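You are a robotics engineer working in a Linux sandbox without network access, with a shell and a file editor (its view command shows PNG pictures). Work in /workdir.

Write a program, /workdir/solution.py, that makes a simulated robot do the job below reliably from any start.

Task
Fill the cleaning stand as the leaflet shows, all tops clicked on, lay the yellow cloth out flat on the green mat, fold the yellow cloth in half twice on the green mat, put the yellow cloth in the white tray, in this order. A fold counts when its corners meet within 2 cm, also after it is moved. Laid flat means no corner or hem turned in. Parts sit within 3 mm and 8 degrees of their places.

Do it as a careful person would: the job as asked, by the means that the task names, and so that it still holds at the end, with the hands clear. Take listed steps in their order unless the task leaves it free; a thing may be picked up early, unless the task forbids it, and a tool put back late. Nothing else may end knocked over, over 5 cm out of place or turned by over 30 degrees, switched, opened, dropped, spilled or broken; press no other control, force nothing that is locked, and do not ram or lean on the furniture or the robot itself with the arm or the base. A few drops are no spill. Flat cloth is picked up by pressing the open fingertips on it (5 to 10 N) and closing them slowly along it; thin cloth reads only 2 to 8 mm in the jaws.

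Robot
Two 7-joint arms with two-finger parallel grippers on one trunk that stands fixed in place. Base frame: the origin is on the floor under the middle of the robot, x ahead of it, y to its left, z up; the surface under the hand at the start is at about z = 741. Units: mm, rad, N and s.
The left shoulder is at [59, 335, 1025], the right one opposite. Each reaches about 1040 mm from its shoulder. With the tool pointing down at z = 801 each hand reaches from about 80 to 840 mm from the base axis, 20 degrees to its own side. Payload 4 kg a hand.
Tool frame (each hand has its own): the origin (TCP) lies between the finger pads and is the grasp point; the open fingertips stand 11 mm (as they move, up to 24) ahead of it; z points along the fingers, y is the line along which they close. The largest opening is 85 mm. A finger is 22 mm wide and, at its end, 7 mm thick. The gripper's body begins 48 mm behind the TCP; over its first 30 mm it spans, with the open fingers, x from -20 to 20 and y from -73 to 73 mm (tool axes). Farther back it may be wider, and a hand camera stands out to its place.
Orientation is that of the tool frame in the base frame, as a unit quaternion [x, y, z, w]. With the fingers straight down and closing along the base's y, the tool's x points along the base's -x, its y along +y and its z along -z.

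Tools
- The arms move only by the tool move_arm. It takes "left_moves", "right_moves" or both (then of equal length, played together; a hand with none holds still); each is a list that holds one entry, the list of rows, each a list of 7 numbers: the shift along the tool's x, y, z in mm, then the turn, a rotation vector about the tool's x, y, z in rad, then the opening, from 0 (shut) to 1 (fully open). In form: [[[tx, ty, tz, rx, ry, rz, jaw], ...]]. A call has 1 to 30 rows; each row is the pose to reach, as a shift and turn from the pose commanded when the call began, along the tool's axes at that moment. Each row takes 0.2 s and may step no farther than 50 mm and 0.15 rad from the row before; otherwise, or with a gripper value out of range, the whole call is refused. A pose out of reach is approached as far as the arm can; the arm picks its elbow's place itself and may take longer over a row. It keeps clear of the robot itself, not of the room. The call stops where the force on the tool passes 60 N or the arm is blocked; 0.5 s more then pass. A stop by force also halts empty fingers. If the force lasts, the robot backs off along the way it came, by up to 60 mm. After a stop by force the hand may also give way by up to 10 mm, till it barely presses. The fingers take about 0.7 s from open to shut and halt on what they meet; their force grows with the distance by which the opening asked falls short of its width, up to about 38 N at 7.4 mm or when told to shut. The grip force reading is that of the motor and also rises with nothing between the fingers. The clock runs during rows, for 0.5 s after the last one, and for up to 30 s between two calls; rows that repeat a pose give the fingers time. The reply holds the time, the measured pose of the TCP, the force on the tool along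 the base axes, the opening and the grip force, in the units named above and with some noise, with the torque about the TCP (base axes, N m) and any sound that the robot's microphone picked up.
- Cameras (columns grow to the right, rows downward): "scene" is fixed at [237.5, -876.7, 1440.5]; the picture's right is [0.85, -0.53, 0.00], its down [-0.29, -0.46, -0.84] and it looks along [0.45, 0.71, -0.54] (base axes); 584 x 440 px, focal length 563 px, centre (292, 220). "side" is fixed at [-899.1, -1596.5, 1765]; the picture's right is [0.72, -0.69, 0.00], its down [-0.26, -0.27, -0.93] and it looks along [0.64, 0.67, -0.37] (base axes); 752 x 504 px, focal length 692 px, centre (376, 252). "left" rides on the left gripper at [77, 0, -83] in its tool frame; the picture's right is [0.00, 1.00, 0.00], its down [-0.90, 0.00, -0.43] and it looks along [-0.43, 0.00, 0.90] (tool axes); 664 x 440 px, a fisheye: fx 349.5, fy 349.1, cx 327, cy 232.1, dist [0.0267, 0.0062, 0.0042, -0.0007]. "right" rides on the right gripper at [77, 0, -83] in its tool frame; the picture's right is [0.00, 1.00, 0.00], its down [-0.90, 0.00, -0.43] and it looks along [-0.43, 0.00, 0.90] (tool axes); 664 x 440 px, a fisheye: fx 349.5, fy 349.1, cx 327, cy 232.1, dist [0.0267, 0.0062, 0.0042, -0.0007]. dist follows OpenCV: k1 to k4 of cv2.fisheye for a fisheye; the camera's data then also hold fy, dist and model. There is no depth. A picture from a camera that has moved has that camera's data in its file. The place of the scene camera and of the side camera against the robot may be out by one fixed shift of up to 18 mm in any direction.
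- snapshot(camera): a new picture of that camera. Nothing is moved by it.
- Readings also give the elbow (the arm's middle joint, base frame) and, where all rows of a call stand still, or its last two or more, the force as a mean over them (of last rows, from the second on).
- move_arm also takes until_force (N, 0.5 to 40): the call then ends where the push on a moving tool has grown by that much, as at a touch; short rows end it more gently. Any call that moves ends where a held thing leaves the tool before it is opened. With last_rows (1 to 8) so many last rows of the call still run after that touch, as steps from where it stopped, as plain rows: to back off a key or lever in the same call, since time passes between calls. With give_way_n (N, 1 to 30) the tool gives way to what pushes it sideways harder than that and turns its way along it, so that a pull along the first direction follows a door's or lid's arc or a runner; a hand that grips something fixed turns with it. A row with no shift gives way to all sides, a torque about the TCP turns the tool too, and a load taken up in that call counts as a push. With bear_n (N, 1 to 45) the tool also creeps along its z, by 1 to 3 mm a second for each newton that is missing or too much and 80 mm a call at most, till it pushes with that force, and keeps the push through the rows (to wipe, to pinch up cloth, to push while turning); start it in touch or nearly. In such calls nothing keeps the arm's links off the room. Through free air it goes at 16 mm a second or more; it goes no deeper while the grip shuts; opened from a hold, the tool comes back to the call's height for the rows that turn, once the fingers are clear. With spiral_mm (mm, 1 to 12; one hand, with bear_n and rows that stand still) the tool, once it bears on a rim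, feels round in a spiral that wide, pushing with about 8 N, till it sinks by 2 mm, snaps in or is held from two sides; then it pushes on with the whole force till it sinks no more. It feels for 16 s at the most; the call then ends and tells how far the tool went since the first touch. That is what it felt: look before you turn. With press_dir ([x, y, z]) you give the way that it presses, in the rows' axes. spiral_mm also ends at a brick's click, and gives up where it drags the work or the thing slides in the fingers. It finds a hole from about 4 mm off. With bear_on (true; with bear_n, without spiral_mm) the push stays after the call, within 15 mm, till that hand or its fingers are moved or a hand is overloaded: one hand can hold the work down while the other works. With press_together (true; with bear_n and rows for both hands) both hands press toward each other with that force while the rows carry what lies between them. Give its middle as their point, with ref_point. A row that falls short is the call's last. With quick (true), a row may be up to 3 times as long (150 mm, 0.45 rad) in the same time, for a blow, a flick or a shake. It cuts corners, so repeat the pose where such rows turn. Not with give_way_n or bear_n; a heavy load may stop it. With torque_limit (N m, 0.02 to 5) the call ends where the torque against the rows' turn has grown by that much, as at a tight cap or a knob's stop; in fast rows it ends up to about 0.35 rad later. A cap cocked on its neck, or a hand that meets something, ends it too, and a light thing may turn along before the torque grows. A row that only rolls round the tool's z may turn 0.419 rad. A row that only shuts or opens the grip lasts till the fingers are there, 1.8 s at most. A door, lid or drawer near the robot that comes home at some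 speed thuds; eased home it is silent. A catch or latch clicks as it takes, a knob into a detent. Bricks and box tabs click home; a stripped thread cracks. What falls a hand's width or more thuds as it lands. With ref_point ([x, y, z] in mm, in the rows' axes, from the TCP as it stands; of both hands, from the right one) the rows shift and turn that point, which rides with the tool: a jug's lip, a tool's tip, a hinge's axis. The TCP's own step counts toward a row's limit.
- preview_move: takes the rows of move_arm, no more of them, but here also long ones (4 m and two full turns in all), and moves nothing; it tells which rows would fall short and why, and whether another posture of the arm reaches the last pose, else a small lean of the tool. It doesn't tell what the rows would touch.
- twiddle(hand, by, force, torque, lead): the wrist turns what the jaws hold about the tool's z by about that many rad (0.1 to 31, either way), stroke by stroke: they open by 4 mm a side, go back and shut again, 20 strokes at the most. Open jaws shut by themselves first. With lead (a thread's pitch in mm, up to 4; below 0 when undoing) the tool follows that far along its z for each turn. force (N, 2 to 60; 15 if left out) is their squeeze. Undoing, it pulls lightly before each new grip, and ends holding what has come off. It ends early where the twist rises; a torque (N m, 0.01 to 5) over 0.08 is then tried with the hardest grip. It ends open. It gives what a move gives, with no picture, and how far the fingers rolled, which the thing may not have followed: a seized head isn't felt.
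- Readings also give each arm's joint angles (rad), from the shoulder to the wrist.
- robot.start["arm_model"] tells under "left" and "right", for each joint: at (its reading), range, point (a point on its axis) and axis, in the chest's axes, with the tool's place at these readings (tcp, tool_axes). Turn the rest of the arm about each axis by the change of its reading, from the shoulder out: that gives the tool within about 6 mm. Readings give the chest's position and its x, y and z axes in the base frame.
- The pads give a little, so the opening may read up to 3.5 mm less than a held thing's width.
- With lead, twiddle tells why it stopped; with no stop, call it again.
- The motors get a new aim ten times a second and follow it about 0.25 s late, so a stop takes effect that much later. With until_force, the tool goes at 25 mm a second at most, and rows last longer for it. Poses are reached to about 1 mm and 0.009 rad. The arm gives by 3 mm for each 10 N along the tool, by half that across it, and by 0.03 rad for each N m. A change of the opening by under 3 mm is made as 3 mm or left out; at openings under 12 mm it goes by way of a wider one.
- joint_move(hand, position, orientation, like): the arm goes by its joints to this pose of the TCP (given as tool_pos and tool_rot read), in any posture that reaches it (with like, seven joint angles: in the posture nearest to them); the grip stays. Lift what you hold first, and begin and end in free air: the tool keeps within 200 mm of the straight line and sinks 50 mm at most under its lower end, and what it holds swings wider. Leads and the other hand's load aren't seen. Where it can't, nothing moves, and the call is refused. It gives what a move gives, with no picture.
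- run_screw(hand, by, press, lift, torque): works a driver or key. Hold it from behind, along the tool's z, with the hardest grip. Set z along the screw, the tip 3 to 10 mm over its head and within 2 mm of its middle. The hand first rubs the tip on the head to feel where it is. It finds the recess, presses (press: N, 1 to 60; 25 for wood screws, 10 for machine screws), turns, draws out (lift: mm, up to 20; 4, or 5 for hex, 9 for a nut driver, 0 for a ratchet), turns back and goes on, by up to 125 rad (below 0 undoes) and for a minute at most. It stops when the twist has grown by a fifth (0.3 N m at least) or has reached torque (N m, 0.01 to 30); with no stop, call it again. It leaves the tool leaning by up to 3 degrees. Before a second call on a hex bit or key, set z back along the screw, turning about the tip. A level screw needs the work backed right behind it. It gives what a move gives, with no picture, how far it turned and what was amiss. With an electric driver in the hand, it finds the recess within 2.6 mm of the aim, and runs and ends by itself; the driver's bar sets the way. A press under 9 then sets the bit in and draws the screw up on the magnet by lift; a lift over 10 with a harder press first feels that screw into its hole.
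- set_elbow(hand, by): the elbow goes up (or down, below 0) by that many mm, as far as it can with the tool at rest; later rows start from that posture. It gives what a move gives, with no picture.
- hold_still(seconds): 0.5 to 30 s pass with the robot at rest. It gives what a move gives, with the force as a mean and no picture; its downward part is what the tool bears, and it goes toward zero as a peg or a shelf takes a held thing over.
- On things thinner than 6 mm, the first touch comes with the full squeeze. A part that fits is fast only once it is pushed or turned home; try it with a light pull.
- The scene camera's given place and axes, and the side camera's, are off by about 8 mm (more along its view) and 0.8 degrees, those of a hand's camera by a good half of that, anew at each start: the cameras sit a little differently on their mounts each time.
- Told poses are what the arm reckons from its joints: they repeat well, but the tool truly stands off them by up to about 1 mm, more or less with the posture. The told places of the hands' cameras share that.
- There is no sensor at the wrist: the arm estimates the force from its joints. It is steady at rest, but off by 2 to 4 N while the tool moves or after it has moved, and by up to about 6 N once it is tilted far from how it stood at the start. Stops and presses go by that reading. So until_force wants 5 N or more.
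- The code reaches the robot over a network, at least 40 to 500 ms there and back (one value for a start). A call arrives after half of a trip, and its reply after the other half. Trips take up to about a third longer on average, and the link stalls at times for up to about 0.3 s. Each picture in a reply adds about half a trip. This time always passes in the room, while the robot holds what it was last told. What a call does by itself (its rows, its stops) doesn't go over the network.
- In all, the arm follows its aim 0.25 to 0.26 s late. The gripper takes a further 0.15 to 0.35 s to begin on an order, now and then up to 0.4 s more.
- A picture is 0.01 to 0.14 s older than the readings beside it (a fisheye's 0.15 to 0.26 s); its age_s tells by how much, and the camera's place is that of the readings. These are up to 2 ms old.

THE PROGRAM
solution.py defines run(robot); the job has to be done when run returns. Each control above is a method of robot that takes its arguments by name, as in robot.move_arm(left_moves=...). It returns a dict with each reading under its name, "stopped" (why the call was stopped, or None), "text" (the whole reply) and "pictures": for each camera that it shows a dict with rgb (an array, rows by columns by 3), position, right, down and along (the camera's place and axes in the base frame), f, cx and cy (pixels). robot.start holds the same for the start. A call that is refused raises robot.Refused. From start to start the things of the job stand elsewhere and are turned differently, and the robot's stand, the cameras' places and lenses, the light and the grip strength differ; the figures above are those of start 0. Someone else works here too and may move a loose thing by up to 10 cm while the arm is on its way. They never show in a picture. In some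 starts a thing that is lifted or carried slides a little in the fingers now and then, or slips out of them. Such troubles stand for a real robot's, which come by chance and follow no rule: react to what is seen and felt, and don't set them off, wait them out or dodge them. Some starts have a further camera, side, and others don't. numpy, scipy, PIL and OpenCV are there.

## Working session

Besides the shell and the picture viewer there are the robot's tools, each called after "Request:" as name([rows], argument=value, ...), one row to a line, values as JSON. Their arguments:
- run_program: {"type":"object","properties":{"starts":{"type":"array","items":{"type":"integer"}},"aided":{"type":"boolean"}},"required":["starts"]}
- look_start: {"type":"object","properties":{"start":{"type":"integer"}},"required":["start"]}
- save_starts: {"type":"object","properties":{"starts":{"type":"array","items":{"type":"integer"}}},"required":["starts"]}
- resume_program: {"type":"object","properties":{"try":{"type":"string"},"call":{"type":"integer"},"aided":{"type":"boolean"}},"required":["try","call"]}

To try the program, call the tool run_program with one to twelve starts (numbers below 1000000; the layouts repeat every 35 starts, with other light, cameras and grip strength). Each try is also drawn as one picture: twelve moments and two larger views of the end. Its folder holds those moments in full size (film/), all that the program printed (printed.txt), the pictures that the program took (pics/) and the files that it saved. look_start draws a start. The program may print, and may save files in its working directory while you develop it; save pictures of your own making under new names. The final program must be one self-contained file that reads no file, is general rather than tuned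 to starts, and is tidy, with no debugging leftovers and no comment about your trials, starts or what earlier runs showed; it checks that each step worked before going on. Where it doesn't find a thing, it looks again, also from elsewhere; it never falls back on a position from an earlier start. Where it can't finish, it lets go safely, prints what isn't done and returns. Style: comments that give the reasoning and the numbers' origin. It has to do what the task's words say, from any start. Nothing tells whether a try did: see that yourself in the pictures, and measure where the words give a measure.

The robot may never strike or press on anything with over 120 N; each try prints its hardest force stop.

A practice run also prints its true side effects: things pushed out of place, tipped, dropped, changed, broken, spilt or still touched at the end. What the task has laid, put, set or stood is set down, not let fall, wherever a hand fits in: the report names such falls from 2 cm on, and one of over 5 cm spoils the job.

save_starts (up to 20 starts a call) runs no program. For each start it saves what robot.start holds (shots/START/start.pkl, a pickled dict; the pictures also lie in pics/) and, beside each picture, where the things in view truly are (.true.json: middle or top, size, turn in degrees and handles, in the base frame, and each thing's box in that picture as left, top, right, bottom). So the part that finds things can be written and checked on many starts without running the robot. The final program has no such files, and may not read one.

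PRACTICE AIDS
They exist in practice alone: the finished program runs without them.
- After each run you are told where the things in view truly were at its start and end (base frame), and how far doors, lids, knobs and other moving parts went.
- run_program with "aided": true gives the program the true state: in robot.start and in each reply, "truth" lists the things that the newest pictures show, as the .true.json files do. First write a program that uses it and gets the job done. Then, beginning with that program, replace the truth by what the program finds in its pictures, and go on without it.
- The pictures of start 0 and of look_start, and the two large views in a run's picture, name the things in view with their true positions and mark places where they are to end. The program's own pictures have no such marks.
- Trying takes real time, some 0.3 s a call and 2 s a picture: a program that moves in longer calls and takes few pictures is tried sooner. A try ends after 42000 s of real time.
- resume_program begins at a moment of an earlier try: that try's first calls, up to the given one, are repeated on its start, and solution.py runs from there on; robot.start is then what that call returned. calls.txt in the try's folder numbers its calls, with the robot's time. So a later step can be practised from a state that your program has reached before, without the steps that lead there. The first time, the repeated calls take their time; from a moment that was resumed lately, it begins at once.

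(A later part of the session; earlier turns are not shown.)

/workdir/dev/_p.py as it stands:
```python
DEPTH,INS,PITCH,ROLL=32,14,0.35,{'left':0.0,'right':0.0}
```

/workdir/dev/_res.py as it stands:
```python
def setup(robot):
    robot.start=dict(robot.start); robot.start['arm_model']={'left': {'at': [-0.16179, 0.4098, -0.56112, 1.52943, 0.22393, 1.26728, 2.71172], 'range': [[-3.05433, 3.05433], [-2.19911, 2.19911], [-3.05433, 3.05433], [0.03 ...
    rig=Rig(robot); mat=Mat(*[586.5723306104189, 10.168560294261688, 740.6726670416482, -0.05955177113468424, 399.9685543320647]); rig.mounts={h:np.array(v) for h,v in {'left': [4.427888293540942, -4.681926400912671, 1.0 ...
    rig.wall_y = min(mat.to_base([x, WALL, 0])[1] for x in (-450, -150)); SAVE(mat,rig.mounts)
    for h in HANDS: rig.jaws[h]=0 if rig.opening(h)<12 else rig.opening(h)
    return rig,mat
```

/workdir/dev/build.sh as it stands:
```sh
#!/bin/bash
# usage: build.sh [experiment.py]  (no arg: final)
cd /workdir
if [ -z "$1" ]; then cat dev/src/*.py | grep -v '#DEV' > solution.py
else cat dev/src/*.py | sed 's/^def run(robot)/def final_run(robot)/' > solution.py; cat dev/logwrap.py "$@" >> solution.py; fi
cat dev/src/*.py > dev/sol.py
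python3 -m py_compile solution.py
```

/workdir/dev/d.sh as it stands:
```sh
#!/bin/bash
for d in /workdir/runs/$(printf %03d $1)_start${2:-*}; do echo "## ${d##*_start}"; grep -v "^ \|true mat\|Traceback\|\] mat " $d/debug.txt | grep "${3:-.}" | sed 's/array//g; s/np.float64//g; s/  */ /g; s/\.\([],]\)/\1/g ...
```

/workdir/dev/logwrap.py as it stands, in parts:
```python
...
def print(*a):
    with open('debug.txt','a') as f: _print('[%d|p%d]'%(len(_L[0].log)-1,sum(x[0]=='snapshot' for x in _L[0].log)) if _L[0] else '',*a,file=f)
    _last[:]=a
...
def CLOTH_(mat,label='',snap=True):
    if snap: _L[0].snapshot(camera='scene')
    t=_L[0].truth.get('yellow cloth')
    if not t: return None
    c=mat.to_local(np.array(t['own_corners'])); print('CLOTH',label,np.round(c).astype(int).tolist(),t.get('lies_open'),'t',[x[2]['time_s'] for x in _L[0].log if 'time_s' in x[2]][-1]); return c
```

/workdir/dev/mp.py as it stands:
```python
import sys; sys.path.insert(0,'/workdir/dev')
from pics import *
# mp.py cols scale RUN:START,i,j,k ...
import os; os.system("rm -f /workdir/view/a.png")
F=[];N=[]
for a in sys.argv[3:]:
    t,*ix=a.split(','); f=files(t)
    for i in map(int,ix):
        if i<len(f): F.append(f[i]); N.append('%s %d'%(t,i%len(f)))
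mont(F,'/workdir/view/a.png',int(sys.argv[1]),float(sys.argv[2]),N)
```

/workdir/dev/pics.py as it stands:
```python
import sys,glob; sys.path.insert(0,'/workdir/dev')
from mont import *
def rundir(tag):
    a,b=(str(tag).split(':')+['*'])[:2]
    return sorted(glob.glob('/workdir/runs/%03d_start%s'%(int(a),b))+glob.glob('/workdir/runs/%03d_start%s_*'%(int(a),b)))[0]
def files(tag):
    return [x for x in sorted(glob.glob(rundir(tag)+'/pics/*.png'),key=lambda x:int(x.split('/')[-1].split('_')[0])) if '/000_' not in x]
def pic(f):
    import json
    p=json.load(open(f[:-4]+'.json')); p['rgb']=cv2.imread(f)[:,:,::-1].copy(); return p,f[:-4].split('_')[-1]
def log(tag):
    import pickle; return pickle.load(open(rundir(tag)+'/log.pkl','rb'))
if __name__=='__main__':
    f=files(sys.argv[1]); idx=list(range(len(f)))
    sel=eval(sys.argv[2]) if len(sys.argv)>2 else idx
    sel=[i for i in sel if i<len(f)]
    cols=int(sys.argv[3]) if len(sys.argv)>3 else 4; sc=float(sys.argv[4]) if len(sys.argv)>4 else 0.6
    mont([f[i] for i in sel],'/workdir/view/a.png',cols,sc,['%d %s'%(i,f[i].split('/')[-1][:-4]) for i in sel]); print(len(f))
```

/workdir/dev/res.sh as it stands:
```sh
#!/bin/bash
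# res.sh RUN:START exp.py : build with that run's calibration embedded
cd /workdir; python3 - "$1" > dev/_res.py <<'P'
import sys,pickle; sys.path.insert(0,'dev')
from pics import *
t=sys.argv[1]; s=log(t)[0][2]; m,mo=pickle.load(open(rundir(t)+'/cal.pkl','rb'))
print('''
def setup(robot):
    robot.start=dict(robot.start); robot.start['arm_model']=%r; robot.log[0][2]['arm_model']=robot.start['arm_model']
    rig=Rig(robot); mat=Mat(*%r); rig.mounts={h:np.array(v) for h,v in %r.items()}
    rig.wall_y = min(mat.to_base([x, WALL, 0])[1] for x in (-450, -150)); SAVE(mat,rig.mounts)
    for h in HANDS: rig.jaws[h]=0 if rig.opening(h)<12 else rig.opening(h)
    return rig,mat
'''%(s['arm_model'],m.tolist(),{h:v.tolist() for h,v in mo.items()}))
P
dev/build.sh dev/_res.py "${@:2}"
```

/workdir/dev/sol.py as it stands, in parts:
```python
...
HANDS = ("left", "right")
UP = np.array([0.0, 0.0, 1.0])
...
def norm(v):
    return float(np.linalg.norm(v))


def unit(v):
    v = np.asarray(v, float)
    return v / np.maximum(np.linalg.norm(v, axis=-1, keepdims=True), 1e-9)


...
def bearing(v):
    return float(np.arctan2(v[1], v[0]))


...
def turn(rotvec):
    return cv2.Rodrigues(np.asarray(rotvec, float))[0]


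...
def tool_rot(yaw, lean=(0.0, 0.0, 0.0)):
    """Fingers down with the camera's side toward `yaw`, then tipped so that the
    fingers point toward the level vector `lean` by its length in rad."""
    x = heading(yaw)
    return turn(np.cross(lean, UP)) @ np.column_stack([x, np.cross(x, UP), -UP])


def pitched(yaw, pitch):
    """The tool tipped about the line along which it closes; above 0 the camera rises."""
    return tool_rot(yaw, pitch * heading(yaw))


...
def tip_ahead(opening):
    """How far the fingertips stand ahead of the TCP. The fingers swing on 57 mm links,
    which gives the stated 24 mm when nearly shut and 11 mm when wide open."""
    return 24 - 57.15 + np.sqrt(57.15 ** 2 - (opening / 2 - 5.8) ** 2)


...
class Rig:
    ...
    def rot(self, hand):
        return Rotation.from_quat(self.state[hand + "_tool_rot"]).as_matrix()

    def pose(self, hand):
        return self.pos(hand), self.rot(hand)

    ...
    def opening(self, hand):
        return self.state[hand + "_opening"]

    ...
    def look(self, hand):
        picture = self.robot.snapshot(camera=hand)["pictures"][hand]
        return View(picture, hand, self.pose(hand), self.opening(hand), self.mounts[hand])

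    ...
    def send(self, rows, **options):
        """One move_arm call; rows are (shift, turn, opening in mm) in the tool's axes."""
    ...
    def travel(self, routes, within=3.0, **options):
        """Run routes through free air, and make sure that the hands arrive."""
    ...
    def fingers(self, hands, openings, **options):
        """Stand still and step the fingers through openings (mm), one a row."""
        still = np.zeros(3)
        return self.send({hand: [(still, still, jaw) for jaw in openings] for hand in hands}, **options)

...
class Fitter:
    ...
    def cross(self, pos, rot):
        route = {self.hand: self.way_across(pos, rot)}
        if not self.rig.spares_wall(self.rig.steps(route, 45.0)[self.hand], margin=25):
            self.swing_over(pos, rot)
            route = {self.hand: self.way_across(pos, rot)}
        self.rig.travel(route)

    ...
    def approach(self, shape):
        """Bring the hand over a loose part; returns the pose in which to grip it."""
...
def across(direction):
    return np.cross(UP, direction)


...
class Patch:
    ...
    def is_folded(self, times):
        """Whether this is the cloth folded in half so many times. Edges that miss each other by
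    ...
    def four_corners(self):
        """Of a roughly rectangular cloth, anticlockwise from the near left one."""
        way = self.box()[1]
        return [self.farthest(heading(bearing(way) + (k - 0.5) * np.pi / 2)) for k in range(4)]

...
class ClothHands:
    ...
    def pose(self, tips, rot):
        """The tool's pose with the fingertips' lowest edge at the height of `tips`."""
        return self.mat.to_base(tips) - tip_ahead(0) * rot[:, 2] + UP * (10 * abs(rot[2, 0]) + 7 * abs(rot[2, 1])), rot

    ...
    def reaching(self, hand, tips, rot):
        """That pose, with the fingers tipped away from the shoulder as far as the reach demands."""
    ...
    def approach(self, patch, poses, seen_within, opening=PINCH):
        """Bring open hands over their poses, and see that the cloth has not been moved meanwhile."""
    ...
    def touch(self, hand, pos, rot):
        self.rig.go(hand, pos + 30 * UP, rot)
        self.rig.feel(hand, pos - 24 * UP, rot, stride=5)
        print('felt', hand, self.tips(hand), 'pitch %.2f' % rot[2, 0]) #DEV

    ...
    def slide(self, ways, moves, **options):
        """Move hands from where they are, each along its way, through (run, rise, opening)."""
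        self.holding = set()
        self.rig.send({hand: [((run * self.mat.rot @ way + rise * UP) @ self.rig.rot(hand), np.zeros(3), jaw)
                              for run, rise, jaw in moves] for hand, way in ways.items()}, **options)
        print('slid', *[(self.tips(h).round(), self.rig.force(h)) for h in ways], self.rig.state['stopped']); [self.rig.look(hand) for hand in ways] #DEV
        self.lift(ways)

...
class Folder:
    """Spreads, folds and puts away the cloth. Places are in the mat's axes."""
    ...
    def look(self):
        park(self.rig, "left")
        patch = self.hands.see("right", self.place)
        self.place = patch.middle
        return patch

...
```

View /workdir/view/a.png

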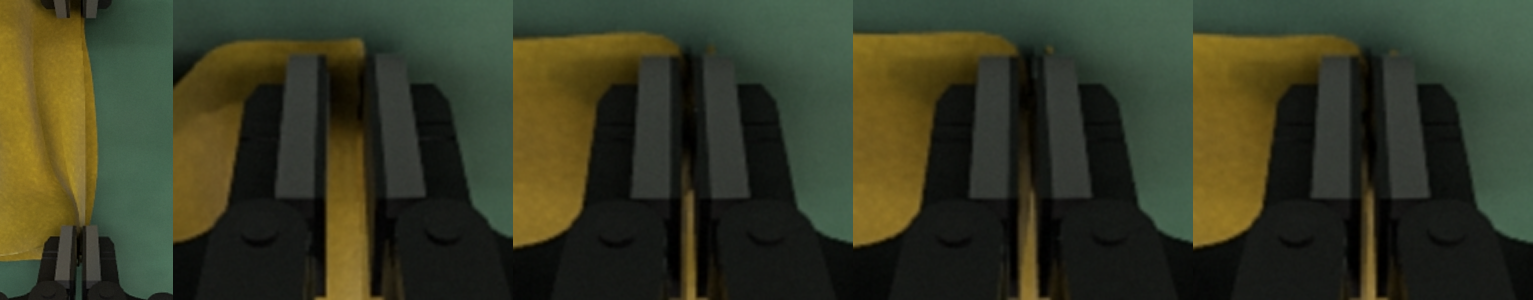

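```bash
cd /workdir
cat > dev/e15.py <<'E'

def main(robot):
    rig,mat=setup(robot); F=Folder(rig,mat); H=F.hands; F.place=np.array([-60.,0,0])
    patch=F.look()
    nl,nr,fr,fl=(c.point for c in patch.four_corners())
    way=unit(nl+fl-nr-fr); along=-across(way); y0=bearing(along)
    # hand: edge point, inward, depth, pitch, final grip, yaw change, outward at the end
    d=unit(way-along); e=unit(way+along)
    far={'side':(fr+14*way,-along,26,0,fl-14*way-26*along,-np.pi,along),
         'diag':(fr,d,32,0,fl-32*e,-np.pi/2,e)}[FAR]
    d=unit(way+along); e=unit(way-along)
    near={'end':(nr+14*along,way,32,0.5,nl+14*along-32*way,0,way),
          'diag':(nr,d,32,0.5,nl-32*e,np.pi/2,e)}[NEAR]
    G={'right':far,'left':near}; poses={}
    for h,(a,inw,dep,p,*_) in G.items():
        o=dep+11; pos,rot=H.pose(a+(dep-o/2)*inw,pitched(mat.yaw+bearing(inw)-np.pi/2,p))
        rolled=turn(np.cross(mat.rot@inw,UP)*1.6/o)@rot
        poses[h]=(pos+tip_ahead(o)*(rot-rolled)[:,2],rolled)
        H.approach(patch,{h:poses[h]},150,o)
    for h in poses: H.touch(h,*poses[h])
    rig.send({h:[((G[h][2]+11)*(1-j)/2*(mat.rot@G[h][1])@rig.rot(h),np.zeros(3),j*(G[h][2]+11)) for j in (1,1,*np.linspace(1,0,15),0,0,0)] for h in poses},bear_n=9)
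    print('pinched',[(h,rig.opening(h)) for h in poses]); [rig.look(h) for h in HANDS]; CLOTH_(mat,'',False)
    arc={}
    for h,(a,inw,dep,p,b,dy,out) in G.items():
        a=a+dep*inw; b=b-SHORT*way; r=norm(b-a)/2
        arc[h]=[H.reaching(h,(a+b)/2-r*np.cos(t)*unit(b-a)+(4+0.85*r*np.sin(t))*UP,tool_rot(mat.yaw+bearing(inw)-np.pi/2+dy*t/3.05,p*mat.rot@along)) for t in np.linspace(0.2,3.05,13)]
    rig.travel(arc,stride=15); [rig.look(h) for h in HANDS]; CLOTH_(mat,'arc',False)
    rig.fingers(HANDS,[10,20,30,40,40,40,40]); [rig.look(h) for h in HANDS]; CLOTH_(mat,'open',False)
    H.slide({h:G[h][-1] for h in HANDS},[(run,0,40) for run in np.linspace(6,54,9)]+[(54,z,40) for z in (-4,-8,-12,-12,-12,0)])
    p=F.look(); p.is_folded(2)
E
echo "FAR,NEAR,SHORT='side','end',6" > dev/_p.py; dev/res.sh 22:0 dev/_p.py dev/e15.py
```

```text
(no output)
```

Request:
resume_program(try="033_start0", call=266, aided=true)

```text
start 0: the program ran to its end; ended at 776 s after 36 calls; force stops 0; side effects: none; picture: runs/039_start0/film.png
truly, at the start (base frame, mm): screen spray bottle middle [447.0, 433.0, 783.0], turned -11.0 degrees; dust blower bulb middle [584.0, 410.0, 780.0], turned -148.0 degrees; glue remover bottle middle [454.0, 357.0, 773.0], turned -65.0 degrees; swab tube middle [455.0, 510.0, 776.0], turned -33.0 degrees; lens brush middle [438.0, 301.0, 774.0], turned -79.0 degrees; spray cap middle [518.0, 258.0, 752.0], turned 13.0 degrees; blower nozzle middle [590.0, 303.0, 747.0], turned -52.0 degrees; dropper cap middle [519.0, 337.0, 748.0], turned -89.0 degrees; swab cap middle [444.0, 252.0, 748.0], turned 75.0 degrees; yellow cloth middle [495.0, -374.0, 758.0], its own corners [[580.0, -338.0, 740.0], [553.0, -418.0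, 740.0], [424.0, -395.0, 740.0], [416.0, -272.0, 740.0]], 29% lying open; green mat top [586.0, 11.0, 741.0], turned -93.0 degrees; tray top [771.0, -354.0, 743.0], turned -55.0 degrees; cleaning stand middle [675.0, 336.0, 754.0], turned -93.0 degrees
truly, at the end (base frame, mm): screen spray bottle middle [447.0, 433.0, 783.0], turned -11.0 degrees; dust blower bulb middle [584.0, 410.0, 780.0], turned -148.0 degrees; glue remover bottle middle [454.0, 357.0, 773.0], turned -65.0 degrees; swab tube middle [455.0, 510.0, 776.0], turned -33.0 degrees; lens brush middle [438.0, 301.0, 774.0], turned -79.0 degrees; spray cap middle [518.0, 258.0, 752.0], turned 13.0 degrees; blower nozzle middle [590.0, 303.0, 747.0], turned -52.0 degrees; dropper cap middle [519.0, 337.0, 748.0], turned -89.0 degrees; swab cap middle [444.0, 252.0, 748.0], turned 75.0 degrees; yellow cloth middle [578.0, 95.0, 747.0], its own corners [[508.0, 158.0, 742.0], [515.0, 145.0, 762.0], [518.0, 178.0, 747.0], [504.0, 157.0, 744.0]], 26% lying open; green mat top [586.0, 11.0, 741.0], turned -93.0 degrees; tray top [771.0, -354.0, 743.0], turned -55.0 degrees
real 169 s; folded? 2 [ 6.97 11.54] 0.8973607759709452 195 1.2617149749171628
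```

```bash
cd /workdir; dev/d.sh 39 0 '' 170 | grep -v "still\|felt" | tail -n +4;  python3 dev/mp.py 4 0.55 39:0,4,6,8,10,5,7,9,12
```

```text
[18|p3] pinched [('right', 2.4), ('left', 3.6)]
[20|p5] CLOTH [[-85, 148, 1], [-80, -123, 1], [-85, -123, 4], [-90, 148, 3]] 0.5 t 737.4
[24|p7] CLOTH arc [[-87, 143, 1], [-80, 112, 11], [-85, 112, 14], [-91, 141, 5]] 0.24 t 746.1
[27|p9] CLOTH open [[-87, 143, 1], [-84, 108, 20], [-81, 113, 34], [-91, 141, 3]] 0.24 t 754.3
[28|p9] slid (([-73, 148, 13]), ([-0.3, 0.8, 1.2])) (([ 67, 130, 14]), ([-0.4, -1.3, 0.7])) None
[36|p12] patch True 0.25 box [155. 160] [163. 156. 135. 139] [1.3 0.6 0.5 0.7]
[36|p12] CLOTH [[-87, 143, 1], [-79, 130, 21], [-78, 163, 6], [-91, 142, 3]] 0.26 t 775.4
[36|p12] folded? 2 [ 6.97 11.54] 0.8973607759709452 195 1.2617149749171628
```

View /workdir/view/a.png

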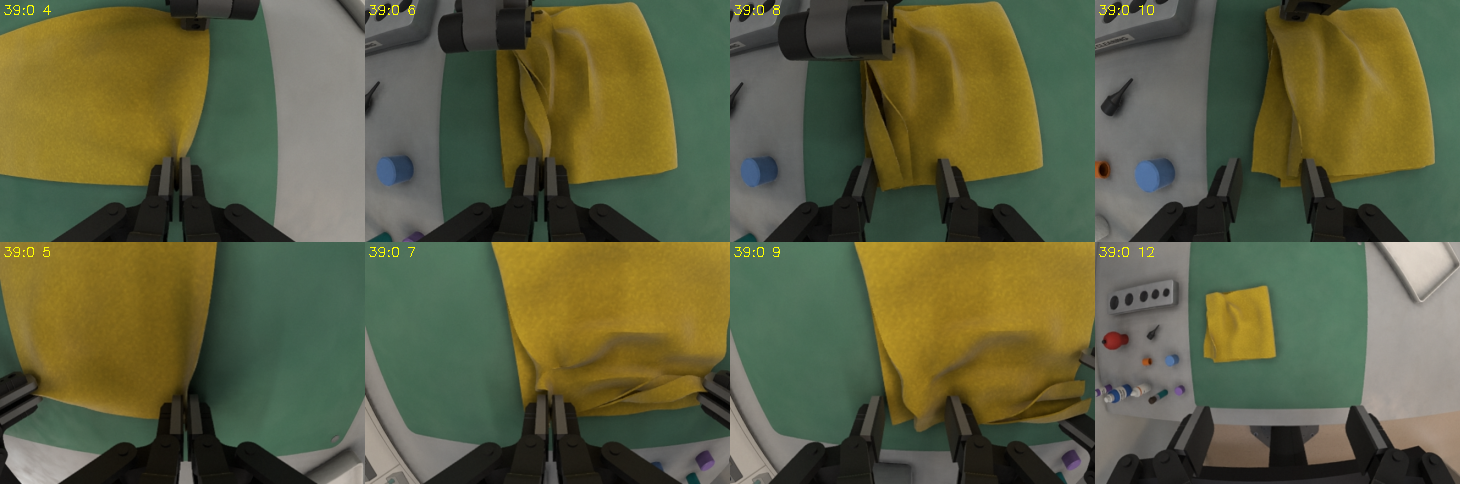

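```bash
cd /workdir
python3 - <<'E'
p='/workdir/dev/e15.py'; s=open(p).read()
s=s.replace("""rig.fingers(HANDS,[10,20,30,40,40,40,40]);""","""rig.send({h:[(j/2*(mat.rot@G[h][-1])@rig.rot(h),np.zeros(3),j) for j in (0,8,16,24,32,40,40,40)] for h in HANDS});""")
s=s.replace("np.linspace(6,54,9)]+[(54,z,40)","np.linspace(5,35,7)]+[(35,z,40)")
s=s.replace("         'diag':(fr,d","         'end':(fr-20*along,way,32,0,fl-20*along-32*way,0,way),\n         'diag':(fr,d")
s=s.replace("0.85*r","0.75*r")
open(p,'w').write(s)
E
echo "FAR,NEAR,SHORT='diag','end',8" > dev/_p.py; dev/res.sh 22:0 dev/_p.py dev/e15.py
```

```text
(no output)
```

Request:
resume_program(try="033_start0", call=266, aided=true)

```text
start 0: the program ran to its end; ended at 764 s after 36 calls; force stops 0; side effects: none; picture: runs/040_start0/film.png
truly, at the start (base frame, mm): screen spray bottle middle [447.0, 433.0, 783.0], turned -11.0 degrees; dust blower bulb middle [584.0, 410.0, 780.0], turned -148.0 degrees; glue remover bottle middle [454.0, 357.0, 773.0], turned -65.0 degrees; swab tube middle [455.0, 510.0, 776.0], turned -33.0 degrees; lens brush middle [438.0, 301.0, 774.0], turned -79.0 degrees; spray cap middle [518.0, 258.0, 752.0], turned 13.0 degrees; blower nozzle middle [590.0, 303.0, 747.0], turned -52.0 degrees; dropper cap middle [519.0, 337.0, 748.0], turned -89.0 degrees; swab cap middle [444.0, 252.0, 748.0], turned 75.0 degrees; yellow cloth middle [495.0, -374.0, 758.0], its own corners [[580.0, -338.0, 740.0], [553.0, -418.0, 740.0], [424.0, -395.0, 740.0], [416.0, -272.0, 740.0]], 29% lying open; green mat top [586.0, 11.0, 741.0], turned -93.0 degrees; tray top [771.0, -354.0, 743.0], turned -55.0 degrees; cleaning stand middle [675.0, 336.0,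 754.0], turned -93.0 degrees
truly, at the end (base frame, mm): screen spray bottle middle [447.0, 433.0, 783.0], turned -11.0 degrees; dust blower bulb middle [584.0, 410.0, 780.0], turned -148.0 degrees; glue remover bottle middle [454.0, 357.0, 773.0], turned -65.0 degrees; swab tube middle [455.0, 510.0, 776.0], turned -33.0 degrees; lens brush middle [438.0, 301.0, 774.0], turned -79.0 degrees; spray cap middle [518.0, 258.0, 752.0], turned 13.0 degrees; blower nozzle middle [590.0, 303.0, 747.0], turned -52.0 degrees; dropper cap middle [519.0, 337.0, 748.0], turned -89.0 degrees; swab cap middle [444.0, 252.0, 748.0], turned 75.0 degrees; yellow cloth middle [577.0, 81.0, 746.0], its own corners [[511.0, 164.0, 742.0], [594.0, 17.0, 758.0], [510.0, 148.0, 761.0], [509.0, 163.0, 745.0]], 27% lying open; green mat top [586.0, 11.0, 741.0], turned -93.0 degrees; tray top [771.0, -354.0, 743.0], turned -55.0 degrees
real 112 s; folded? 2 [2.2  4.53] 0.9872039042335273 1041 0.7553600938932523
```

```bash
cd /workdir; echo "FAR,NEAR,SHORT='end','end',8" > dev/_p.py; dev/res.sh 22:0 dev/_p.py dev/e15.py
```

```text
(no output)
```

Request:
resume_program(try="033_start0", call=266, aided=true)

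```text
start 0: the program ran to its end; ended at 765 s after 37 calls; force stops 0; side effects: none; picture: runs/041_start0/film.png
truly, at the start (base frame, mm): screen spray bottle middle [447.0, 433.0, 783.0], turned -11.0 degrees; dust blower bulb middle [584.0, 410.0, 780.0], turned -148.0 degrees; glue remover bottle middle [454.0, 357.0, 773.0], turned -65.0 degrees; swab tube middle [455.0, 510.0, 776.0], turned -33.0 degrees; lens brush middle [438.0, 301.0, 774.0], turned -79.0 degrees; spray cap middle [518.0, 258.0, 752.0], turned 13.0 degrees; blower nozzle middle [590.0, 303.0, 747.0], turned -52.0 degrees; dropper cap middle [519.0, 337.0, 748.0], turned -89.0 degrees; swab cap middle [444.0, 252.0, 748.0], turned 75.0 degrees; yellow cloth middle [495.0, -374.0, 758.0], its own corners [[580.0, -338.0, 740.0], [553.0, -418.0, 740.0], [424.0, -395.0, 740.0], [416.0, -272.0, 740.0]], 29% lying open; green mat top [586.0, 11.0, 741.0], turned -93.0 degrees; tray top [771.0, -354.0, 743.0], turned -55.0 degrees; cleaning stand middle [675.0, 336.0, 754.0], turned -93.0 degrees
truly, at the end (base frame, mm): screen spray bottle middle [447.0, 433.0, 783.0], turned -11.0 degrees; dust blower bulb middle [584.0, 410.0, 780.0], turned -148.0 degrees; glue remover bottle middle [454.0, 357.0, 773.0], turned -65.0 degrees; swab tube middle [455.0, 510.0, 776.0], turned -33.0 degrees; lens brush middle [438.0, 301.0, 774.0], turned -79.0 degrees; spray cap middle [518.0, 258.0, 752.0], turned 13.0 degrees; blower nozzle middle [590.0, 303.0, 747.0], turned -52.0 degrees; dropper cap middle [519.0, 337.0, 748.0], turned -89.0 degrees; swab cap middle [444.0, 252.0, 748.0], turned 75.0 degrees; yellow cloth middle [579.0, 89.0, 748.0], its own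 corners [[510.0, 164.0, 742.0], [597.0, 16.0, 764.0], [528.0, 118.0, 769.0], [502.0, 160.0, 744.0]], 24% lying open; green mat top [586.0, 11.0, 741.0], turned -93.0 degrees; tray top [771.0, -354.0, 743.0], turned -55.0 degrees
real 122 s; folded? 2 [2.85 7.17] 0.9108794946817128 1045 0.8379174300835969
```

```bash
cd /workdir; for r in 40 41; do dev/d.sh $r 0 '' 170 | grep -v "still\|felt" | tail -n +4; done; python3 dev/mp.py 5 0.45 40:0,4,6,8,10,12 41:0,4,6,8,10,12
```

```text
[18|p3] pinched [('right', 2.8), ('left', 2.0)]
[20|p5] CLOTH [[-85, 149, 1], [-81, -143, 3], [-84, -122, 2], [-89, 145, 3]] 0.5 t 735.3
[24|p7] CLOTH arc [[-85, 149, 1], [7, 10, 19], [-84, 109, 12], [-86, 147, 3]] 0.27 t 743.5
[27|p9] CLOTH open [[-85, 149, 1], [7, 8, 18], [-85, 133, 20], [-87, 148, 4]] 0.27 t 746.4
[28|p9] slid (([-74, 135, 12]), ([ 0.6, -0.4, 0. ])) (([ 56, 133, 10]), ([-0.2, -2. , 1.2])) None
[36|p12] patch True 0.26 box [153. 151] [150. 153. 148. 150] [0.4 0.8 0.6 0.3]
[36|p12] CLOTH [[-85, 149, 1], [7, 7, 17], [-85, 133, 20], [-87, 148, 4]] 0.27 t 763.9
[36|p12] folded? 2 [2.2 4.53] 0.9872039042335273 1041 0.7553600938932523
[18|p3] pinched [('right', 3.2), ('left', 2.8)]
[20|p5] CLOTH [[-84, 149, 1], [-76, -128, 6], [-65, -126, 12], [-95, 138, 3]] 0.49 t 734.3
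[25|p7] CLOTH arc [[-85, 149, 1], [7, 0, 21], [-67, 110, 18], [-91, 145, 3]] 0.25 t 743.9
[28|p9] CLOTH open [[-85, 149, 1], [9, 3, 21], [-68, 111, 21], [-92, 146, 3]] 0.24 t 746.8
[29|p9] slid (([-75, 141, 12]), ([ 0.6, -0.8, 0. ])) (([ 41, 138, 8]), ([ 2.3, -1.3, 1.2])) None
[37|p12] patch True 0.24 box [156. 151] [140. 157. 138. 148] [0.8 0.7 0.8 0.8]
[37|p12] CLOTH [[-86, 149, 1], [10, 6, 23], [-65, 104, 28], [-93, 145, 3]] 0.24 t 764.8
[37|p12] folded? 2 [2.85 7.17] 0.9108794946817128 1045 0.8379174300835969
```

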